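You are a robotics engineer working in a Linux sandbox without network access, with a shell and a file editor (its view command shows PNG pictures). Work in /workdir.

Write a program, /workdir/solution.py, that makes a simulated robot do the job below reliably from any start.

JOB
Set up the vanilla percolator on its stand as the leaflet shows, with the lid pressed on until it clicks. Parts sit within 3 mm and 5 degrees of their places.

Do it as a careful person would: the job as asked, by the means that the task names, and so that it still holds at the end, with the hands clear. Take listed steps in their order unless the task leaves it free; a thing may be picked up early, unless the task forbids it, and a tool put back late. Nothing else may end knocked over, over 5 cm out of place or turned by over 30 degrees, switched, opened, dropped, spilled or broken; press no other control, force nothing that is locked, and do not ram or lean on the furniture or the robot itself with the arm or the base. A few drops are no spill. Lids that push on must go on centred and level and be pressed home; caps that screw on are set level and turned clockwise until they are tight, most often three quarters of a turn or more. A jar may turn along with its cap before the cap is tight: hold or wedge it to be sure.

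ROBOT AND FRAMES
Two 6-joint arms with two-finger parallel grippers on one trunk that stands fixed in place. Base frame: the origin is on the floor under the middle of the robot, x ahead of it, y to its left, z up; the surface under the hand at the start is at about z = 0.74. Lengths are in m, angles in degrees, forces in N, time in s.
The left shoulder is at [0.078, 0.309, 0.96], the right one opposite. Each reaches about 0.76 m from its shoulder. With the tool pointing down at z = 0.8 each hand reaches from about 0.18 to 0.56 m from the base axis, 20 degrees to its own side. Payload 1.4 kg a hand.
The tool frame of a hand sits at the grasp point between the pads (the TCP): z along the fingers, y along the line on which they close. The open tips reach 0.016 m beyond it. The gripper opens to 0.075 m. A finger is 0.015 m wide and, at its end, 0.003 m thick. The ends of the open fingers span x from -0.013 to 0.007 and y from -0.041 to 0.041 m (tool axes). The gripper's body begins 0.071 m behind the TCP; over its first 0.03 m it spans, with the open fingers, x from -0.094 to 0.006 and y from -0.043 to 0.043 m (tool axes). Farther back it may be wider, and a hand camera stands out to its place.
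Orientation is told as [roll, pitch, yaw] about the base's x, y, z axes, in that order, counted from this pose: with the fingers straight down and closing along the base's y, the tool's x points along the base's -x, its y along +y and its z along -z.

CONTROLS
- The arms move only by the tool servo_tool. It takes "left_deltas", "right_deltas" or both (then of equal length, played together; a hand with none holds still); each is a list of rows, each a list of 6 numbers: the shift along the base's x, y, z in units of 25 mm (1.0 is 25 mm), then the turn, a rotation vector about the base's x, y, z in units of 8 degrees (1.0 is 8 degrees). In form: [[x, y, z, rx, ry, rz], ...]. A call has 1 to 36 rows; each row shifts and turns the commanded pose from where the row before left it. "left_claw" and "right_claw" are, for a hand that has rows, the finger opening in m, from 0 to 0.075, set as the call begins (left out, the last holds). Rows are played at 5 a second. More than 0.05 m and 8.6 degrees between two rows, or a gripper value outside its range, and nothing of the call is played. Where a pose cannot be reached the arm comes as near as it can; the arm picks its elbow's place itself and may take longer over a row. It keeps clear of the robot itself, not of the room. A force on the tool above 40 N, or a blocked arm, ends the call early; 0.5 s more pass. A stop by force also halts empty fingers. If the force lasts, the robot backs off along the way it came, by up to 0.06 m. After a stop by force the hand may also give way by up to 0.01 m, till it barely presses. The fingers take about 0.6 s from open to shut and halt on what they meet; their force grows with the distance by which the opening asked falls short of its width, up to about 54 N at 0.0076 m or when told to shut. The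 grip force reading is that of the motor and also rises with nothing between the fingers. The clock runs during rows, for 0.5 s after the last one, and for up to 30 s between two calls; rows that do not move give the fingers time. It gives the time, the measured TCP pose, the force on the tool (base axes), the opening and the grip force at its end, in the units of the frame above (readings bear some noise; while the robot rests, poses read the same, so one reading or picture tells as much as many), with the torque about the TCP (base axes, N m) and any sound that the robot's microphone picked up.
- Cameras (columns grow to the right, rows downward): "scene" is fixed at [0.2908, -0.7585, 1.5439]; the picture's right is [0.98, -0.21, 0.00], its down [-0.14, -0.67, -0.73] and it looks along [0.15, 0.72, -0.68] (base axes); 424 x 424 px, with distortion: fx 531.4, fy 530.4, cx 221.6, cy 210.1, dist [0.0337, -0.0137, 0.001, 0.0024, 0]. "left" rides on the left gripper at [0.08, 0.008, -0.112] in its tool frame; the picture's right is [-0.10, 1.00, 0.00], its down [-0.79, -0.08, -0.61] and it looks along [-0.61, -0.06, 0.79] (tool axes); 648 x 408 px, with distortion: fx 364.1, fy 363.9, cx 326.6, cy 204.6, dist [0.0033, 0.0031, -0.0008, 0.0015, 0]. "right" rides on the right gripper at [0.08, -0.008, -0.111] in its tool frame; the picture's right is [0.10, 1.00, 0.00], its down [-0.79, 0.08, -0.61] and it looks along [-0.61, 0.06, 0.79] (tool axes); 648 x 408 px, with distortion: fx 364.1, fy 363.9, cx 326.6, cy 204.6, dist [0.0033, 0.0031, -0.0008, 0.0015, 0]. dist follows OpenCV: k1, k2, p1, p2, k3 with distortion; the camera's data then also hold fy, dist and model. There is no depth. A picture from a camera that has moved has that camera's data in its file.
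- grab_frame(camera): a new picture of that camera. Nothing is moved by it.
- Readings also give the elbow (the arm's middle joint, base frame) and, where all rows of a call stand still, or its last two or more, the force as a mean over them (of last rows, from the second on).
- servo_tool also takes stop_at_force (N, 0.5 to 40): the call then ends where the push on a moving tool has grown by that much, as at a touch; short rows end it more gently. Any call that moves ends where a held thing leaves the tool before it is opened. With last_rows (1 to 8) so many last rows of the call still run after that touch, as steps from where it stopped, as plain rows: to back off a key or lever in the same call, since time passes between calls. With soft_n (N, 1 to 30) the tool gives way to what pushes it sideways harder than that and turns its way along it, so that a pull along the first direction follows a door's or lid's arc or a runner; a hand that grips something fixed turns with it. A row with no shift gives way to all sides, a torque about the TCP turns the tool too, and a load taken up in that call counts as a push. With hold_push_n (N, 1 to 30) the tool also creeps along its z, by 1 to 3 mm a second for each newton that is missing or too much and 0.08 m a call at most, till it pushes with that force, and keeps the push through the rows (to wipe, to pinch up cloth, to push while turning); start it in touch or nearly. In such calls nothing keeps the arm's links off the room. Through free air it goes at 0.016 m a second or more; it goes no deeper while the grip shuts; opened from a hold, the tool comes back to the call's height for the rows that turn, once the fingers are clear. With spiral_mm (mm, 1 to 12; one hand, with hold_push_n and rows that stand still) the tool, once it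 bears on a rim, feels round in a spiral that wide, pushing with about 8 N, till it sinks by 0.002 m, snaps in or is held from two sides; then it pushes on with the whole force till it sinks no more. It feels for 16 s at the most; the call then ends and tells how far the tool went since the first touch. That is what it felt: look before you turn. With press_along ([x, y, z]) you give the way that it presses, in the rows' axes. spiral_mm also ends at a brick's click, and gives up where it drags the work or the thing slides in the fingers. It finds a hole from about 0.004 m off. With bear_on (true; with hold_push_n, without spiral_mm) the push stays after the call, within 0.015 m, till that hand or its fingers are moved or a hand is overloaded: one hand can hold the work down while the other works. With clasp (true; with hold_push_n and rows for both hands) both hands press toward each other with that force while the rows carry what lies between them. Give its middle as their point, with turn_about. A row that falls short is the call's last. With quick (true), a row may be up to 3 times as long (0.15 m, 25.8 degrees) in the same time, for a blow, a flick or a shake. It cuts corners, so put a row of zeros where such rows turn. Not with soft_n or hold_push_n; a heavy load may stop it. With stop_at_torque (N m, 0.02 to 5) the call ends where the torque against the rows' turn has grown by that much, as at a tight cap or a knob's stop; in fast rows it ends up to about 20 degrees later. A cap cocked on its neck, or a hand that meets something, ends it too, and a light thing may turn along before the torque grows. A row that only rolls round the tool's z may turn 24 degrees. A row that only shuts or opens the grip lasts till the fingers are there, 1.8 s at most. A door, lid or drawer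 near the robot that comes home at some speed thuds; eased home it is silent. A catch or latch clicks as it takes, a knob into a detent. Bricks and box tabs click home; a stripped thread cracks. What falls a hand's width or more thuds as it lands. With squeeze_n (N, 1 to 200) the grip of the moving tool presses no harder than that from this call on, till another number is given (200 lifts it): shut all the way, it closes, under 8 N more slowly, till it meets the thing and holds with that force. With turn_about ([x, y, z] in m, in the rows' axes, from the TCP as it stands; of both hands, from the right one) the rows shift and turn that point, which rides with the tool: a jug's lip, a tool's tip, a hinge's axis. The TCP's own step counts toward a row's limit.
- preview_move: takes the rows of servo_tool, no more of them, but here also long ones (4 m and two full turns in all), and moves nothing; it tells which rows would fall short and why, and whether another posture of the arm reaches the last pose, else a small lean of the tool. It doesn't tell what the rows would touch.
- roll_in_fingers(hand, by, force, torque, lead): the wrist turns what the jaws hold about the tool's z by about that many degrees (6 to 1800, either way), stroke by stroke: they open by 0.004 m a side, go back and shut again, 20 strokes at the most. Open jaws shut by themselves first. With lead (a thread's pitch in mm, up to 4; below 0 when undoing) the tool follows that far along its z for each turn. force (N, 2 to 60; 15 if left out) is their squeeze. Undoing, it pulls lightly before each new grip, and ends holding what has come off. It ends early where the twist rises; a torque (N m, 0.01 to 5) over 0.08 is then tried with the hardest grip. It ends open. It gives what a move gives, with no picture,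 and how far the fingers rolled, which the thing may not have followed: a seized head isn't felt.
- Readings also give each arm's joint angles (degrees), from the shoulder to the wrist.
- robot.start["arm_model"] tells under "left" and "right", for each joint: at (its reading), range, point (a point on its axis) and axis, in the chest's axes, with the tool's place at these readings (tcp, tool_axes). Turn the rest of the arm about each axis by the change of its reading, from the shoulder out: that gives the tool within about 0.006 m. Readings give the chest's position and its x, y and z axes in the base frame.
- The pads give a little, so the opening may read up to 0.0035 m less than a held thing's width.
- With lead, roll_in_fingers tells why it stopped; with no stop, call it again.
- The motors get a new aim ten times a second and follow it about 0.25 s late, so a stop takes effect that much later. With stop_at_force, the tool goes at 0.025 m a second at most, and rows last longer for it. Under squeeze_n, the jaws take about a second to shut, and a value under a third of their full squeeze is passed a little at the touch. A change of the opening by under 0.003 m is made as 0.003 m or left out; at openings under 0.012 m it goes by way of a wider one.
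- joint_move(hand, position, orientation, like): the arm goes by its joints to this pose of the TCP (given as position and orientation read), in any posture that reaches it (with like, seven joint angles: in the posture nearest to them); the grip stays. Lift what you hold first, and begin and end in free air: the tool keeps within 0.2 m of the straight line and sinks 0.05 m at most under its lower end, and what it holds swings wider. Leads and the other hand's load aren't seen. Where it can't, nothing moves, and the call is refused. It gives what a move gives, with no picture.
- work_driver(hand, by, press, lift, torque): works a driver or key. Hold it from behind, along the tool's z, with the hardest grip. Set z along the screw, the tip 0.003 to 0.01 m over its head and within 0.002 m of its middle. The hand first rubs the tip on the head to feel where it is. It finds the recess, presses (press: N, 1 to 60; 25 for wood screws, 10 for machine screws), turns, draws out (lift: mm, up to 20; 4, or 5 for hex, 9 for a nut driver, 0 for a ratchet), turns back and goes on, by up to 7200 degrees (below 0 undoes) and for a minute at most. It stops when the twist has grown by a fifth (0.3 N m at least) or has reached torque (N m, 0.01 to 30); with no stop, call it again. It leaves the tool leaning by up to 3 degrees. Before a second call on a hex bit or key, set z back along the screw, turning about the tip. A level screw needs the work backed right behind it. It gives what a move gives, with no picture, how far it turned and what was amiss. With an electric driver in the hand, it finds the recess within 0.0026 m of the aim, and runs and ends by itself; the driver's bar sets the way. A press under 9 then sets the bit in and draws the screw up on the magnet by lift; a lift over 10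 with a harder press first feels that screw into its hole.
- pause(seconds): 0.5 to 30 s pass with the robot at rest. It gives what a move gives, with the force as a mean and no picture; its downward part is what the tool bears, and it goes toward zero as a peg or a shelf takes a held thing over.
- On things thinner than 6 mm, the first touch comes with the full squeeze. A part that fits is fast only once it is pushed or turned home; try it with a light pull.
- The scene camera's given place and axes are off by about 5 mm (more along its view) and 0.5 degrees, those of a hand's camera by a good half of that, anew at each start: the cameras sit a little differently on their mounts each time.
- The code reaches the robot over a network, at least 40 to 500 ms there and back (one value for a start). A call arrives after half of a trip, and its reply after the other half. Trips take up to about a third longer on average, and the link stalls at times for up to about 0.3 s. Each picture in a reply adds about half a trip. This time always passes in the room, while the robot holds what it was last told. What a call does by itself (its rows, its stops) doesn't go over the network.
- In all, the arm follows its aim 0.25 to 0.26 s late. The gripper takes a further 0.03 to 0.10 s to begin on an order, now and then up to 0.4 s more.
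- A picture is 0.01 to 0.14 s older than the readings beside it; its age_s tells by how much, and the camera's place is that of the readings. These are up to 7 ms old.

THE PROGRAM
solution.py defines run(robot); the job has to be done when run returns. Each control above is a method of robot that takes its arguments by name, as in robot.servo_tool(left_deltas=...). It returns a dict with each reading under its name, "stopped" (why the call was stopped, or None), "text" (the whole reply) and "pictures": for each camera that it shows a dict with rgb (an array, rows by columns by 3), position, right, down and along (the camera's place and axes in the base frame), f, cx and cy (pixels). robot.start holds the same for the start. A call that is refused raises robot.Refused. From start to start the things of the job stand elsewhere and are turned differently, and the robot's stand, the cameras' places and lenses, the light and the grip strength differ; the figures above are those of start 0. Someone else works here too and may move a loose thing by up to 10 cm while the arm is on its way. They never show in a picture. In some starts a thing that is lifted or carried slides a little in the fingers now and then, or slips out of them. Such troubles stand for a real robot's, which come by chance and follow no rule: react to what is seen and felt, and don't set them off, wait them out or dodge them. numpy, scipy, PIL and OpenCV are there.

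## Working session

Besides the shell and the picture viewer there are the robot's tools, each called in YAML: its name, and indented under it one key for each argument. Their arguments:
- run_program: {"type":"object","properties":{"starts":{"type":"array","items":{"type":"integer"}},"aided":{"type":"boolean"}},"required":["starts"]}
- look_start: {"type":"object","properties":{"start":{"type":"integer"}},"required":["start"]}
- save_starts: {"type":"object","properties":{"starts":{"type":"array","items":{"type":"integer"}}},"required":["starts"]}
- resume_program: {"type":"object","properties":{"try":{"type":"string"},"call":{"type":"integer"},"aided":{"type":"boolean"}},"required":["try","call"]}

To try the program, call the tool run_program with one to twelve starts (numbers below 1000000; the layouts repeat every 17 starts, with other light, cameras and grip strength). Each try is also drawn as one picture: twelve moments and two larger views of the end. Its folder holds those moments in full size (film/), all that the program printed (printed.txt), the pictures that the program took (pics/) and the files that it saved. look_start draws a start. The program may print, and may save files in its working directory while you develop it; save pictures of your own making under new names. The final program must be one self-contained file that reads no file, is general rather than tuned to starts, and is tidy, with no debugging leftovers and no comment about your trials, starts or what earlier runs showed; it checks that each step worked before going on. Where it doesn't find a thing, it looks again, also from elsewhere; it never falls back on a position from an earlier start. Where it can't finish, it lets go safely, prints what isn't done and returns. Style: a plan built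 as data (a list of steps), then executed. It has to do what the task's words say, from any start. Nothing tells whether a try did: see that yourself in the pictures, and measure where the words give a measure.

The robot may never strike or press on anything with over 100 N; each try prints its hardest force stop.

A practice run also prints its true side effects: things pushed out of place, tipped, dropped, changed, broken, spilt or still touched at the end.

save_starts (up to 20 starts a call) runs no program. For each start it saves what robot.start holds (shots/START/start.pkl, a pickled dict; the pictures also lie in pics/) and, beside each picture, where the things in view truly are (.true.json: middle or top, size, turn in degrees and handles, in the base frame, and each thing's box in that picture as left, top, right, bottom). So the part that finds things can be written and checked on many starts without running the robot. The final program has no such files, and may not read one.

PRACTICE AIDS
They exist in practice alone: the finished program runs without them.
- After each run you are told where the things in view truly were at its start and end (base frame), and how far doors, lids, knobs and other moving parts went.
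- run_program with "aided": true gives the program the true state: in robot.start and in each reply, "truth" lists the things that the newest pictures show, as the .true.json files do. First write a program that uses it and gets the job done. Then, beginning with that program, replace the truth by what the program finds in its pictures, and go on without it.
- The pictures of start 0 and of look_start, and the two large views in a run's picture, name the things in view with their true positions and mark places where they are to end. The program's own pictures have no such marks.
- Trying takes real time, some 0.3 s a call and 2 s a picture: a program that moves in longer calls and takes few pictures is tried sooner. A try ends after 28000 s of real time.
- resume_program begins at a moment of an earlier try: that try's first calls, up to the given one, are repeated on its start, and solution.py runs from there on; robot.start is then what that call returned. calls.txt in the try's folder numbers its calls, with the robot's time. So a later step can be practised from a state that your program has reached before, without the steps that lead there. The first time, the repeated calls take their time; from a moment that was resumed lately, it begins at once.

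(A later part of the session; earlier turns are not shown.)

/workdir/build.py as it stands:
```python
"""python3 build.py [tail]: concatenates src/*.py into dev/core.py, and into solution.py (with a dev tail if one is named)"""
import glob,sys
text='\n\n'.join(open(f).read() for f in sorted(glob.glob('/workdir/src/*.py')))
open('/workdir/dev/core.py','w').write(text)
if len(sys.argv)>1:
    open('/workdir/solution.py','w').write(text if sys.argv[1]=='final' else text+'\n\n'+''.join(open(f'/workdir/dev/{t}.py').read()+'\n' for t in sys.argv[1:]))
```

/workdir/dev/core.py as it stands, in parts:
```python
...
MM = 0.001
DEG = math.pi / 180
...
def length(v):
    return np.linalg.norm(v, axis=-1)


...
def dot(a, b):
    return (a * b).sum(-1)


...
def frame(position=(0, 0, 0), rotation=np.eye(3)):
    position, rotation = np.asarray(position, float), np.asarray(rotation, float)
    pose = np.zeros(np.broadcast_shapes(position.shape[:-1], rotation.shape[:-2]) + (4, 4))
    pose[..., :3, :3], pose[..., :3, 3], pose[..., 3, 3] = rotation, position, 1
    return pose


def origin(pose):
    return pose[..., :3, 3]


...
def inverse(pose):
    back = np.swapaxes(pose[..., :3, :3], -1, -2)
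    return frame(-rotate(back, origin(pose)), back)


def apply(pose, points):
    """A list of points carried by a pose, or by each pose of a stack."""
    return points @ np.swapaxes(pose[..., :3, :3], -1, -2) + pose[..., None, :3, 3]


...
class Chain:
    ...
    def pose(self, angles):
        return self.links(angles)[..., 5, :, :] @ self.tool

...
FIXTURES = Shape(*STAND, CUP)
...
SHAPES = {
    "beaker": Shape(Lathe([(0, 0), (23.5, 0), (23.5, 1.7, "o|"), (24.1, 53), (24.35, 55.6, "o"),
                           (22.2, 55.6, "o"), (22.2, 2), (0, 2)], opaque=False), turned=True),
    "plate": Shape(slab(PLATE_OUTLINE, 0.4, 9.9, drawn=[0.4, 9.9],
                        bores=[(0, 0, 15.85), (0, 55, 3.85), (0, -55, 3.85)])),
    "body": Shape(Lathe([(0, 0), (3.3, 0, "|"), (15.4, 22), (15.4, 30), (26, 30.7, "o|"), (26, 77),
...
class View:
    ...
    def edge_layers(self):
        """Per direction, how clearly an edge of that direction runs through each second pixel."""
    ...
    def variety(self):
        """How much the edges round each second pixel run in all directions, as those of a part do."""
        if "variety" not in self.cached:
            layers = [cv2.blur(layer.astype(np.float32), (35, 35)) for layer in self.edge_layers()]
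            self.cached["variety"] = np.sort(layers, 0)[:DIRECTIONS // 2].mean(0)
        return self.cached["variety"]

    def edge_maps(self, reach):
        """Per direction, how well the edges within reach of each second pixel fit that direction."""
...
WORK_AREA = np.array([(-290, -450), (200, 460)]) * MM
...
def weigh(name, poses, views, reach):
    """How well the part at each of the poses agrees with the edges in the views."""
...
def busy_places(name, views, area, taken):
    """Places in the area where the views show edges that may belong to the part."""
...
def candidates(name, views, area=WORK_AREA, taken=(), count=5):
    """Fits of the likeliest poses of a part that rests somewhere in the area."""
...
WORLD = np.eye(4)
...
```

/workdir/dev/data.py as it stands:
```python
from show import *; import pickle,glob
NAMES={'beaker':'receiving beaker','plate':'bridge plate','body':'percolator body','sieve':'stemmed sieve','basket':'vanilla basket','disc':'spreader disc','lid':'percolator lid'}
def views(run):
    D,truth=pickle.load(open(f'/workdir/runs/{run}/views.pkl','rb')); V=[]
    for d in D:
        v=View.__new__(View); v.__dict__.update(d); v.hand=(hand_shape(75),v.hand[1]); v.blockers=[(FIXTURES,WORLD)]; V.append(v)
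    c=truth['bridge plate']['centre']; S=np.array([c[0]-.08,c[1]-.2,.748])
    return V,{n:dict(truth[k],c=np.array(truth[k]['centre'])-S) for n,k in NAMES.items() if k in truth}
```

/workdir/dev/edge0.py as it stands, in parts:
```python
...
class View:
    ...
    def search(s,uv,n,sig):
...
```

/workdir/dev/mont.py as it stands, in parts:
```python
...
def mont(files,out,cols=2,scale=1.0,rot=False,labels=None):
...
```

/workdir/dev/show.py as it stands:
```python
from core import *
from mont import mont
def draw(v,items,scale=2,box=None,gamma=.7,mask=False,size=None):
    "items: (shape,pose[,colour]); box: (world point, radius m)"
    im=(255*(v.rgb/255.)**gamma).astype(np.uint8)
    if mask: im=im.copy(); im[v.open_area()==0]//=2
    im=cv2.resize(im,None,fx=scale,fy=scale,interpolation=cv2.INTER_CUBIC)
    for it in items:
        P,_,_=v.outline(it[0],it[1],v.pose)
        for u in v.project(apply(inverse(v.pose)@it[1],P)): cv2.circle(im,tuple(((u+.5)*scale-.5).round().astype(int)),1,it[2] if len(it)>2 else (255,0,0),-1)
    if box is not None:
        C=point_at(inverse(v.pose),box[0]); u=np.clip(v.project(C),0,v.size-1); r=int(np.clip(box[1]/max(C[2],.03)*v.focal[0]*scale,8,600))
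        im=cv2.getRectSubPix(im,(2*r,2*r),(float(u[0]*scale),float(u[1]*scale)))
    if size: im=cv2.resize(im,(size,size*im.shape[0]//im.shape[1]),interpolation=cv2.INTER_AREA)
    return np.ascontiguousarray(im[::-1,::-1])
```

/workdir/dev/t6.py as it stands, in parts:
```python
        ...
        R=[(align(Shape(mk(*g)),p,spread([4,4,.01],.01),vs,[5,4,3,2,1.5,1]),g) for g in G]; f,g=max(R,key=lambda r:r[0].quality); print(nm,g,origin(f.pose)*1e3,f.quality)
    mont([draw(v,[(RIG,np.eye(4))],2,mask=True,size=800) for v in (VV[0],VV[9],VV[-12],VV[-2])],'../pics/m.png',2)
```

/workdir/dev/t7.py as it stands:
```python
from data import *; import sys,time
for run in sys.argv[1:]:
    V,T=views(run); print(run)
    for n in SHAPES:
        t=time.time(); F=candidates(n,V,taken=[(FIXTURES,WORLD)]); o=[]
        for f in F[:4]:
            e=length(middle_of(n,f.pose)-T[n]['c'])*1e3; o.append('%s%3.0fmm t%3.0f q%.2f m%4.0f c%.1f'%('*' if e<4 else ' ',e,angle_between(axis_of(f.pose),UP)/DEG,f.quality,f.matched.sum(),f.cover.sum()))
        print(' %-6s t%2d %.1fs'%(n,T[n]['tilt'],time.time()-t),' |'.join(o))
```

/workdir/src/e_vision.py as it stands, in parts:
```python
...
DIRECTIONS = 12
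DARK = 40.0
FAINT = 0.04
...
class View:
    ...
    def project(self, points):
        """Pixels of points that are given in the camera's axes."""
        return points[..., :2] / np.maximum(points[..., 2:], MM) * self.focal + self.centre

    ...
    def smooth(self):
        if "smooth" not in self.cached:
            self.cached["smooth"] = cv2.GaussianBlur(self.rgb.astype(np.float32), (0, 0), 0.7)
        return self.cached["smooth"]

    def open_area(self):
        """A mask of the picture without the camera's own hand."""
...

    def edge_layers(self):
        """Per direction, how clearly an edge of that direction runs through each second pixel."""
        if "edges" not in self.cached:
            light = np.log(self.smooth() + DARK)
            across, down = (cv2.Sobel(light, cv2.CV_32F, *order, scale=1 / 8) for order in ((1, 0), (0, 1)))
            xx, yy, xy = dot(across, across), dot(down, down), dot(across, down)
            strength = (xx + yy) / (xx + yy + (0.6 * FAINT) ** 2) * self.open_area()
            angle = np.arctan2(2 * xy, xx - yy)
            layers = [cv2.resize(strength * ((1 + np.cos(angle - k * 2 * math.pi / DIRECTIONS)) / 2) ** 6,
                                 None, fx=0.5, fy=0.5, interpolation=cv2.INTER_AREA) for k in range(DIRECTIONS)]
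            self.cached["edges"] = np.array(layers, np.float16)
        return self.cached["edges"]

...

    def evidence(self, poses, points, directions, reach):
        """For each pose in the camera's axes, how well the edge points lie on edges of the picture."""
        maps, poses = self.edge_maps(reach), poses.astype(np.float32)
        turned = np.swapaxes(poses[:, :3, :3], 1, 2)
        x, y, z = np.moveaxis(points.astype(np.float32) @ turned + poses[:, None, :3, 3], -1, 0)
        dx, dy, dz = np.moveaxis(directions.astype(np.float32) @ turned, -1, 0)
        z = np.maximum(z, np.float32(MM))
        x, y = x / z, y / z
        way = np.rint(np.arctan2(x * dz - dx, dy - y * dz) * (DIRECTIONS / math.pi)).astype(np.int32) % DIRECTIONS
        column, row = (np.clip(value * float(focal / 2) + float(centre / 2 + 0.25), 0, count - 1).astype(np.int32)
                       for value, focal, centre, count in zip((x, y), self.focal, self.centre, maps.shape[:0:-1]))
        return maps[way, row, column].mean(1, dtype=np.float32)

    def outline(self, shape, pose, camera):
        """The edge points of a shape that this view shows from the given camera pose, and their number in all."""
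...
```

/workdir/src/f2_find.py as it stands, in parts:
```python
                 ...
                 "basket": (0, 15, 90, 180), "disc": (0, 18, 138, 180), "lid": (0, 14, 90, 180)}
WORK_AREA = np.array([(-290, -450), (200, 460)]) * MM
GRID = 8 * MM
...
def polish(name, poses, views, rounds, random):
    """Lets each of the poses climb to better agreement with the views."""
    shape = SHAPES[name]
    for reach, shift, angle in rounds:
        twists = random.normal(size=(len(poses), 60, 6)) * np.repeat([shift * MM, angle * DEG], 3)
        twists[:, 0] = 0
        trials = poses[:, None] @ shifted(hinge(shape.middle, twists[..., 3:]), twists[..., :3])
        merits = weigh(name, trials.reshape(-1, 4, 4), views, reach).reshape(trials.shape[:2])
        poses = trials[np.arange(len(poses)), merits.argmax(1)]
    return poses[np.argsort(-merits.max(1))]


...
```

```bash
cd /workdir/dev; export OMP_NUM_THREADS=1 OPENBLAS_NUM_THREADS=1; cat > t8.py <<'EOF'
from data import *; import sys,time
np.set_printoptions(precision=2,suppress=True,linewidth=200)
V,T=views('010_start38')
for n in ('plate','disc','beaker'):
    pl=busy_places(n,V,WORK_AREA,[(FIXTURES,WORLD)]); print(n,length(pl-T[n]['c'][:2]).min())
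    P=frame(T[n]['c']-SHAPES[n].middle)[None]; F=candidates(n,V,taken=[(FIXTURES,WORLD)])
    for r in(9,3): print(np.array([weigh(n,P,[v],r)[0] for v in V]),'\n',np.array([weigh(n,F[0].pose[None],[v],r)[0] for v in V]),origin(F[0].pose)*1e3)
v=V[1]; M=v.edge_maps(9).astype(np.float32)
mont([v.rgb[::2,::2],np.clip(v.edge_layers().astype(np.float32).max(0)*255,0,255).astype(np.uint8),np.clip(M[0]*255+60,0,255).astype(np.uint8),np.clip(M[6]*255+60,0,255).astype(np.uint8),np.clip(v.variety()*2000,0,255).astype(np.uint8)],'../pics/m.png',3)
EOF
python3 t8.py
```

```text
plate 0.03405877273185283
[0.25 0.   0.   0.   0.   0.33 0.32 0.3  0.16 0.34 0.33 0.3 ] 
 [0.57 0.   0.01 0.43 0.58 0.46 0.54 0.   0.   0.   0.58 0.4 ] [185.53 -99.87  -8.83]
[0.34 0.   0.   0.   0.   0.44 0.37 0.36 0.2  0.46 0.42 0.36] 
 [0.57 0.   0.01 0.4  0.56 0.44 0.55 0.   0.   0.   0.58 0.39] [185.53 -99.87  -8.83]
disc 0.002828427124746202
[0.22 0.15 0.   0.14 0.   0.32 0.08 0.   0.   0.11 0.28 0.32] 
 [0.55 0.   0.   0.53 0.55 0.15 0.47 0.   0.   0.   0.5  0.28] [ 191.9  -123.23   -0.04]
[0.33 0.17 0.   0.21 0.   0.48 0.12 0.   0.   0.18 0.46 0.48] 
 [0.57 0.   0.   0.55 0.58 0.16 0.54 0.   0.   0.   0.55 0.3 ] [ 191.9  -123.23   -0.04]
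beaker 0.001414213562373116
[0.33 0.23 0.   0.   0.   0.   0.   0.39 0.16 0.39 0.   0.  ] 
 [0.28 0.   0.   0.   0.   0.29 0.36 0.33 0.05 0.31 0.21 0.24] [ 69.24 151.19   2.94]
[0.46 0.31 0.   0.   0.   0.   0.   0.5  0.21 0.47 0.   0.  ] 
 [ 0.3  -0.    0.    0.    0.    0.31  0.4   0.36  0.07  0.3   0.21  0.16] [ 69.24 151.19   2.94]
```

View /workdir/pics/m.png

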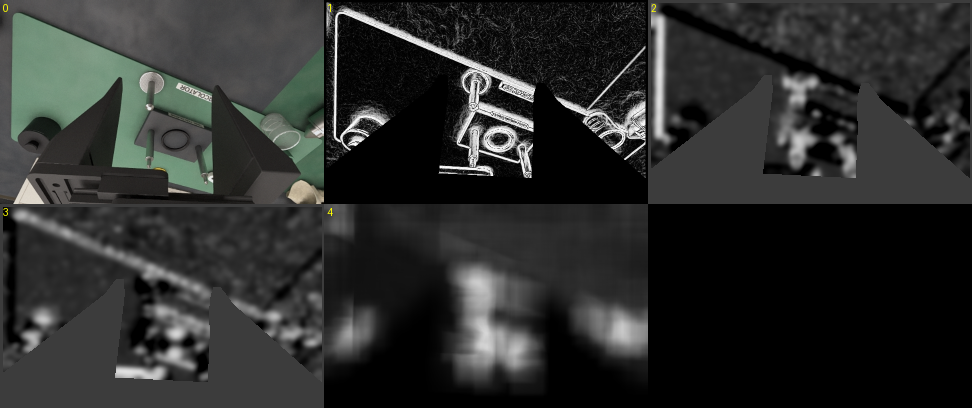

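```bash
cd /workdir; python3 - <<'EOF'
p='/workdir/src/e_vision.py'; s=open(p).read()
a=s.index('    def edge_layers(self):'); b=s.index('    def evidence(self')
s=s[:a]+'''    def explain(self, shape, pose):
        """Takes the edges of a known thing out of the maps that guide a search."""
        points, directions, _ = self.outline(shape, pose, self.pose)
        ends = [self.project(apply(inverse(self.pose) @ pose, points + reach * directions)) for reach in (-6 * MM, 6 * MM)]
        mask = self.open_area().copy()
        cv2.polylines(mask, list(np.stack(ends, 1).round().astype(np.int32)), False, 0, 5)
        self.cached = {"open": self.open_area(), "unexplained": mask & self.cached.get("unexplained", mask)}

    def edge_layers(self):
        """Per direction, how clearly an edge of that direction runs through each second pixel."""
        if "edges" not in self.cached:
            light = np.log(self.smooth() + DARK)
            across, down = (cv2.Sobel(light, cv2.CV_32F, *order, scale=1 / 8) for order in ((1, 0), (0, 1)))
            xx, yy, xy = dot(across, across), dot(down, down), dot(across, down)
            slope, angle = np.sqrt(xx + yy), np.arctan2(2 * xy, xx - yy) / 2
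            rows, columns = np.indices(slope.shape, np.float32)
            ridge = self.cached.get("unexplained", self.open_area()) > 0
            for sense in (1, -1):
                ridge &= slope >= cv2.remap(slope, columns + sense * np.cos(angle), rows + sense * np.sin(angle),
                                            cv2.INTER_LINEAR)
            floor = max(0.6 * FAINT, 2.6 * float(np.median(slope)))
            strength = slope[ridge] ** 4 / (slope[ridge] ** 4 + floor ** 4)
            cells = rows[ridge].astype(int) // 2, columns[ridge].astype(int) // 2
            layers = np.zeros((DIRECTIONS, *((self.size[::-1] + 1) // 2)), np.float32)
            for index, layer in enumerate(layers):
                np.maximum.at(layer, cells, strength * np.cos(angle[ridge] - index * math.pi / DIRECTIONS) ** 12)
            self.cached["edges"] = (255 * layers).astype(np.uint8)
        return self.cached["edges"]

    def variety(self):
        """How much the edges round each second pixel run in all directions, as those of a part do."""
        if "variety" not in self.cached:
            layers = [cv2.blur(layer.astype(np.float32), (35, 35)) for layer in self.edge_layers()]
            self.cached["variety"] = np.sort(layers, 0)[:2 * DIRECTIONS // 3].mean(0)
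        return self.cached["variety"]

    def edge_maps(self, reach):
        """Per direction, how well the edges within reach of each second pixel fit that direction."""
        if reach not in self.cached:
            disc = cv2.getStructuringElement(cv2.MORPH_ELLIPSE, (1 + 2 * (reach // 3),) * 2)
            maps = np.array([cv2.GaussianBlur(cv2.dilate(layer, disc), (0, 0), reach / 4)
                             for layer in self.edge_layers()], np.float32) / 255
            area = self.open_area()[::2, ::2]
            self.cached[reach] = (100 * (maps - 0.7 * maps.mean(0) - 0.1) * area).astype(np.int8)
        return self.cached[reach]

'''+s[b:]
s=s.replace("return maps[way, row, column].mean(1, dtype=np.float32)","return maps[way, row, column].mean(1) / 100")
open(p,'w').write(s)
p='/workdir/src/f2_find.py'; s=open(p).read()
s=s.replace("(200, 460)","(178, 460)")
s=s.replace('''    shape = SHAPES[name]
    for reach, shift, angle in rounds:''','''    shape, first = SHAPES[name], poses
    for reach, shift, angle in rounds:''')
s=s.replace('''reach).reshape(trials.shape[:2])
''','''reach).reshape(trials.shape[:2])
        tipping = np.arccos(np.clip(trials[..., 2, 2], -1, 1)) - np.arccos(np.clip(first[:, None, 2, 2], -1, 1))
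        merits -= 0.15 * (tipping / (10 * DEG)) ** 2
''')
open(p,'w').write(s)
EOF
python3 build.py; cd dev; export OMP_NUM_THREADS=1 OPENBLAS_NUM_THREADS=1; sed -i 's/V,T=views(run); print(run)/V,T=views(run); print(run); [v.explain(RIG,WORLD) for v in V]/' t7.py; python3 t7.py 010_start34 010_start37 010_start38
```

```text
010_start34
 beaker t 0 2.3s *  1mm t  0 q0.68 m 269 c2.5 |*  3mm t180 q0.57 m 227 c2.5 | 457mm t  5 q0.46 m 265 c3.6 | 457mm t174 q0.36 m 218 c3.8
 plate  t 0 0.6s  256mm t 36 q0.50 m 297 c3.7 |*  1mm t  0 q0.93 m 601 c3.4 | 186mm t 27 q0.36 m 222 c3.4 | 272mm t 27 q0.42 m 277 c3.7
 body   t 0 0.9s  569mm t172 q0.47 m 263 c3.6 |*  0mm t  0 q0.69 m 401 c3.0 | 124mm t175 q0.34 m 127 c2.4 | 569mm t 94 q0.34 m 184 c3.5
 sieve  t11 1.1s *  2mm t 12 q0.66 m 281 c3.4 | 434mm t 96 q0.38 m 137 c3.3 | 365mm t101 q0.38 m 139 c3.4 | 335mm t100 q0.45 m 150 c3.2
 basket t 0 1.0s *  1mm t179 q0.86 m 333 c3.6 |*  1mm t  1 q0.88 m 441 c3.5 | 455mm t  8 q0.48 m 171 c2.5 | 456mm t178 q0.45 m 123 c2.5
 disc   t 0 0.8s  175mm t 39 q0.66 m 239 c3.8 |  45mm t143 q0.42 m 171 c3.9 |  48mm t147 q0.39 m 118 c3.4 | 173mm t141 q0.58 m 172 c3.8
 lid    t 0 1.0s *  1mm t  0 q0.82 m 371 c3.5 |  13mm t177 q0.64 m 332 c3.4 |*  1mm t 81 q0.41 m 220 c3.5 |  10mm t 87 q0.43 m 194 c3.5
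010_start37
 beaker t16 2.3s *  1mm t 16 q0.77 m 433 c3.5 |*  1mm t164 q0.59 m 338 c3.6 | 467mm t  4 q0.46 m 181 c2.5 | 377mm t165 q0.36 m 180 c3.1
 plate  t 0 0.6s *  1mm t  0 q0.93 m 542 c3.1 | 127mm t 34 q0.50 m 214 c2.6 | 301mm t 36 q0.51 m 277 c3.6 | 103mm t 30 q0.45 m 224 c2.8
 body   t86 0.9s  698mm t172 q0.43 m 202 c2.9 | 250mm t172 q0.30 m 146 c3.4 |*  2mm t 86 q0.58 m 262 c2.6 | 652mm t172 q0.31 m 118 c2.4
 sieve  t 0 1.0s *  0mm t  0 q0.79 m 352 c3.7 | 183mm t 10 q0.38 m 146 c3.2 | 359mm t 92 q0.33 m 138 c3.5 | 332mm t 15 q0.38 m 167 c3.5
 basket t 0 1.0s *  1mm t  1 q0.86 m 304 c2.4 |*  1mm t179 q0.85 m 226 c2.4 | 465mm t164 q0.55 m 209 c3.6 | 466mm t 17 q0.43 m 219 c3.5
 disc   t16 0.8s  287mm t147 q0.50 m 125 c2.9 | 298mm t129 q0.46 m 139 c3.8 |  10mm t165 q0.60 m 155 c3.3 | 260mm t147 q0.43 m  67 c1.9
 lid    t 0 1.1s   13mm t179 q0.62 m 260 c2.7 |*  1mm t  1 q0.78 m 276 c2.8 | 550mm t175 q0.32 m 162 c3.4 | 106mm t 93 q0.24 m  86 c2.3
010_start38
 beaker t 0 2.4s *  0mm t  0 q0.72 m 405 c3.5 |*  3mm t178 q0.57 m 321 c3.6 | 471mm t172 q0.39 m 208 c3.4 | 471mm t 10 q0.39 m 200 c3.2
 plate  t 0 0.6s *  1mm t  0 q0.93 m 567 c3.2 | 317mm t 36 q0.55 m 245 c3.5 | 285mm t 28 q0.42 m 261 c3.5 | 363mm t 27 q0.36 m 191 c2.9
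 body   t86 0.9s  562mm t171 q0.46 m 240 c3.3 | 558mm t170 q0.39 m 197 c3.2 | 102mm t175 q0.35 m 178 c3.5 | 558mm t 86 q0.34 m 171 c3.2
 sieve  t 0 1.0s *  0mm t  0 q0.80 m 366 c3.7 | 257mm t  2 q0.55 m 208 c3.2 | 350mm t 88 q0.43 m 117 c2.4 | 313mm t 97 q0.31 m 129 c3.7
 basket t89 1.0s  539mm t177 q0.47 m 175 c3.5 | 539mm t  4 q0.46 m 233 c3.5 |*  1mm t 89 q0.68 m 266 c2.7 |*  1mm t 88 q0.70 m 201 c2.6
 disc   t 0 0.8s  258mm t176 q0.61 m 155 c3.3 |  58mm t142 q0.36 m 128 c3.8 |  52mm t149 q0.36 m 120 c3.7 | 165mm t125 q0.49 m 188 c3.9
 lid    t 0 1.0s *  1mm t  1 q0.83 m 341 c3.2 |  14mm t177 q0.62 m 298 c3.2 |*  3mm t 79 q0.44 m 215 c3.2 |  22mm t176 q0.36 m 162 c2.9
```

```bash
cd /workdir && ls -la . src dev runs && wc -l src/*.py
```

```text
.:
total 104
drwxr-xr-x  8 agent agent  4096 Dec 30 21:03 .
drwxr-xr-x 22 root  root   4096 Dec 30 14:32 ..
-rw-r--r--  1 agent agent   450 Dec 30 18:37 build.py
drwxr-xr-x  3 agent agent  4096 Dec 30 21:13 dev
drwxr-xr-x  2 agent agent  4096 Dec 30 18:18 pics
drwxr-xr-x 26 agent agent  4096 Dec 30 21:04 runs
drwxr-xr-x 19 agent agent  4096 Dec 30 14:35 shots
-rw-r--r--  1 agent agent 58193 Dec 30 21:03 solution.py
drwxr-xr-x  2 agent agent  4096 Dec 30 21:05 src
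drwxr-xr-x  3 agent agent  4096 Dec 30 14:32 start0
-rw-r--r--  1 agent agent   743 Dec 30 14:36 tab.py

dev:
total 200
drwxr-xr-x 3 agent agent  4096 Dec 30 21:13 .
drwxr-xr-x 8 agent agent  4096 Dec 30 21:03 ..
drwxr-xr-x 2 agent agent  4096 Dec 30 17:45 __pycache__
-rw-r--r-- 1 agent agent  1588 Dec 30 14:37 base.py
-rw-r--r-- 1 agent agent  3201 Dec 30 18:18 calib.py
-rw-r--r-- 1 agent agent 64877 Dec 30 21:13 core.py
-rw-r--r-- 1 agent agent   635 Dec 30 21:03 data.py
-rw-r--r-- 1 agent agent 10258 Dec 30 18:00 edge0.py
-rw-r--r-- 1 agent agent  2717 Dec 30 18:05 errm.py
-rw-r--r-- 1 agent agent  2689 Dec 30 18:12 errm2.py
-rw-r--r-- 1 agent agent  1947 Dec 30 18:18 fing.py
-rw-r--r-- 1 agent agent  3517 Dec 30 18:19 fing2.py
-rw-r--r-- 1 agent agent  1508 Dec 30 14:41 kin.py
-rw-r--r-- 1 agent agent   894 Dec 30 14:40 mont.py
-rw-r--r-- 1 agent agent   614 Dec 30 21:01 rec.py
-rw-r--r-- 1 agent agent  2766 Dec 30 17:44 scan.py
-rw-r--r-- 1 agent agent  4127 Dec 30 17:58 sfm.py
-rw-r--r-- 1 agent agent  4919 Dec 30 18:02 shapes.py
-rw-r--r-- 1 agent agent   962 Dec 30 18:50 show.py
-rw-r--r-- 1 agent agent   692 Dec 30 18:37 t1.py
-rw-r--r-- 1 agent agent   942 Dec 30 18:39 t2.py
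-rw-r--r-- 1 agent agent   623 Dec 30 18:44 t3.py
-rw-r--r-- 1 agent agent   771 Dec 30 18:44 t4.py
-rw-r--r-- 1 agent agent  1020 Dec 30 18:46 t5.py
-rw-r--r-- 1 agent agent  2922 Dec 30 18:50 t6.py
-rw-r--r-- 1 agent agent   529 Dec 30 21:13 t7.py
-rw-r--r-- 1 agent agent   795 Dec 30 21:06 t8.py
-rw-r--r-- 1 agent agent  2262 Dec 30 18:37 x1.py
-rw-r--r-- 1 agent agent  2244 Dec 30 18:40 x2.py
-rw-r--r-- 1 agent agent   868 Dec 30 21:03 x3.py
-rw-r--r-- 1 agent agent   463 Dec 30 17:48 zoom.py

runs:
total 104
drwxr-xr-x 26 agent agent 4096 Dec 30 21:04 .
drwxr-xr-x  8 agent agent 4096 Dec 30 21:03 ..
drwxr-xr-x  3 agent agent 4096 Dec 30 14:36 002_start1
drwxr-xr-x  4 agent agent 4096 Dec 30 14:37 003_start0
drwxr-xr-x  4 agent agent 4096 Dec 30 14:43 004_start0
drwxr-xr-x  4 agent agent 4096 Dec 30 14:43 004_start17
drwxr-xr-x  4 agent agent 4096 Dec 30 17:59 005_start15
drwxr-xr-x  4 agent agent 4096 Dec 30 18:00 005_start2
drwxr-xr-x  4 agent agent 4096 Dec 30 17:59 005_start4
drwxr-xr-x  4 agent agent 4096 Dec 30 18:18 006_start13
drwxr-xr-x  4 agent agent 4096 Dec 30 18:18 006_start20
drwxr-xr-x  4 agent agent 4096 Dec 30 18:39 007_start16
drwxr-xr-x  4 agent agent 4096 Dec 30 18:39 007_start4
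drwxr-xr-x  4 agent agent 4096 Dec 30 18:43 008_start16
drwxr-xr-x  4 agent agent 4096 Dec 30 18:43 008_start4
drwxr-xr-x  4 agent agent 4096 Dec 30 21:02 009_start0
drwxr-xr-x  4 agent agent 4096 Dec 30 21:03 009_start14
drwxr-xr-x  4 agent agent 4096 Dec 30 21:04 010_start34
drwxr-xr-x  4 agent agent 4096 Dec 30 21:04 010_start35
drwxr-xr-x  4 agent agent 4096 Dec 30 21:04 010_start36
drwxr-xr-x  4 agent agent 4096 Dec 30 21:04 010_start37
drwxr-xr-x  4 agent agent 4096 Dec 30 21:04 010_start38
drwxr-xr-x  4 agent agent 4096 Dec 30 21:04 010_start39
drwxr-xr-x  4 agent agent 4096 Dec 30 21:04 010_start40
drwxr-xr-x  4 agent agent 4096 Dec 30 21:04 010_start41
drwxr-xr-x  4 agent agent 4096 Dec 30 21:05 010_start42

src:
total 84
drwxr-xr-x 2 agent agent  4096 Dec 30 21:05 .
drwxr-xr-x 8 agent agent  4096 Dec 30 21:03 ..
-rw-r--r-- 1 agent agent  3589 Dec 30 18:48 a_geom.py
-rw-r--r-- 1 agent agent  3286 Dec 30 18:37 b_chain.py
-rw-r--r-- 1 agent agent  8688 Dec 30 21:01 c_shapes.py
-rw-r--r-- 1 agent agent  5612 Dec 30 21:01 d_models.py
-rw-r--r-- 1 agent agent 13391 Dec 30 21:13 e_vision.py
-rw-r--r-- 1 agent agent  6446 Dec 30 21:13 f2_find.py
-rw-r--r-- 1 agent agent  7910 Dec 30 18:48 f_calib.py
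-rw-r--r-- 1 agent agent 15941 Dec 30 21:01 g_cell.py
  132 src/a_geom.py
   58 src/b_chain.py
  181 src/c_shapes.py
   93 src/d_models.py
  232 src/e_vision.py
  127 src/f2_find.py
  151 src/f_calib.py
  301 src/g_cell.py
 1275 total
```

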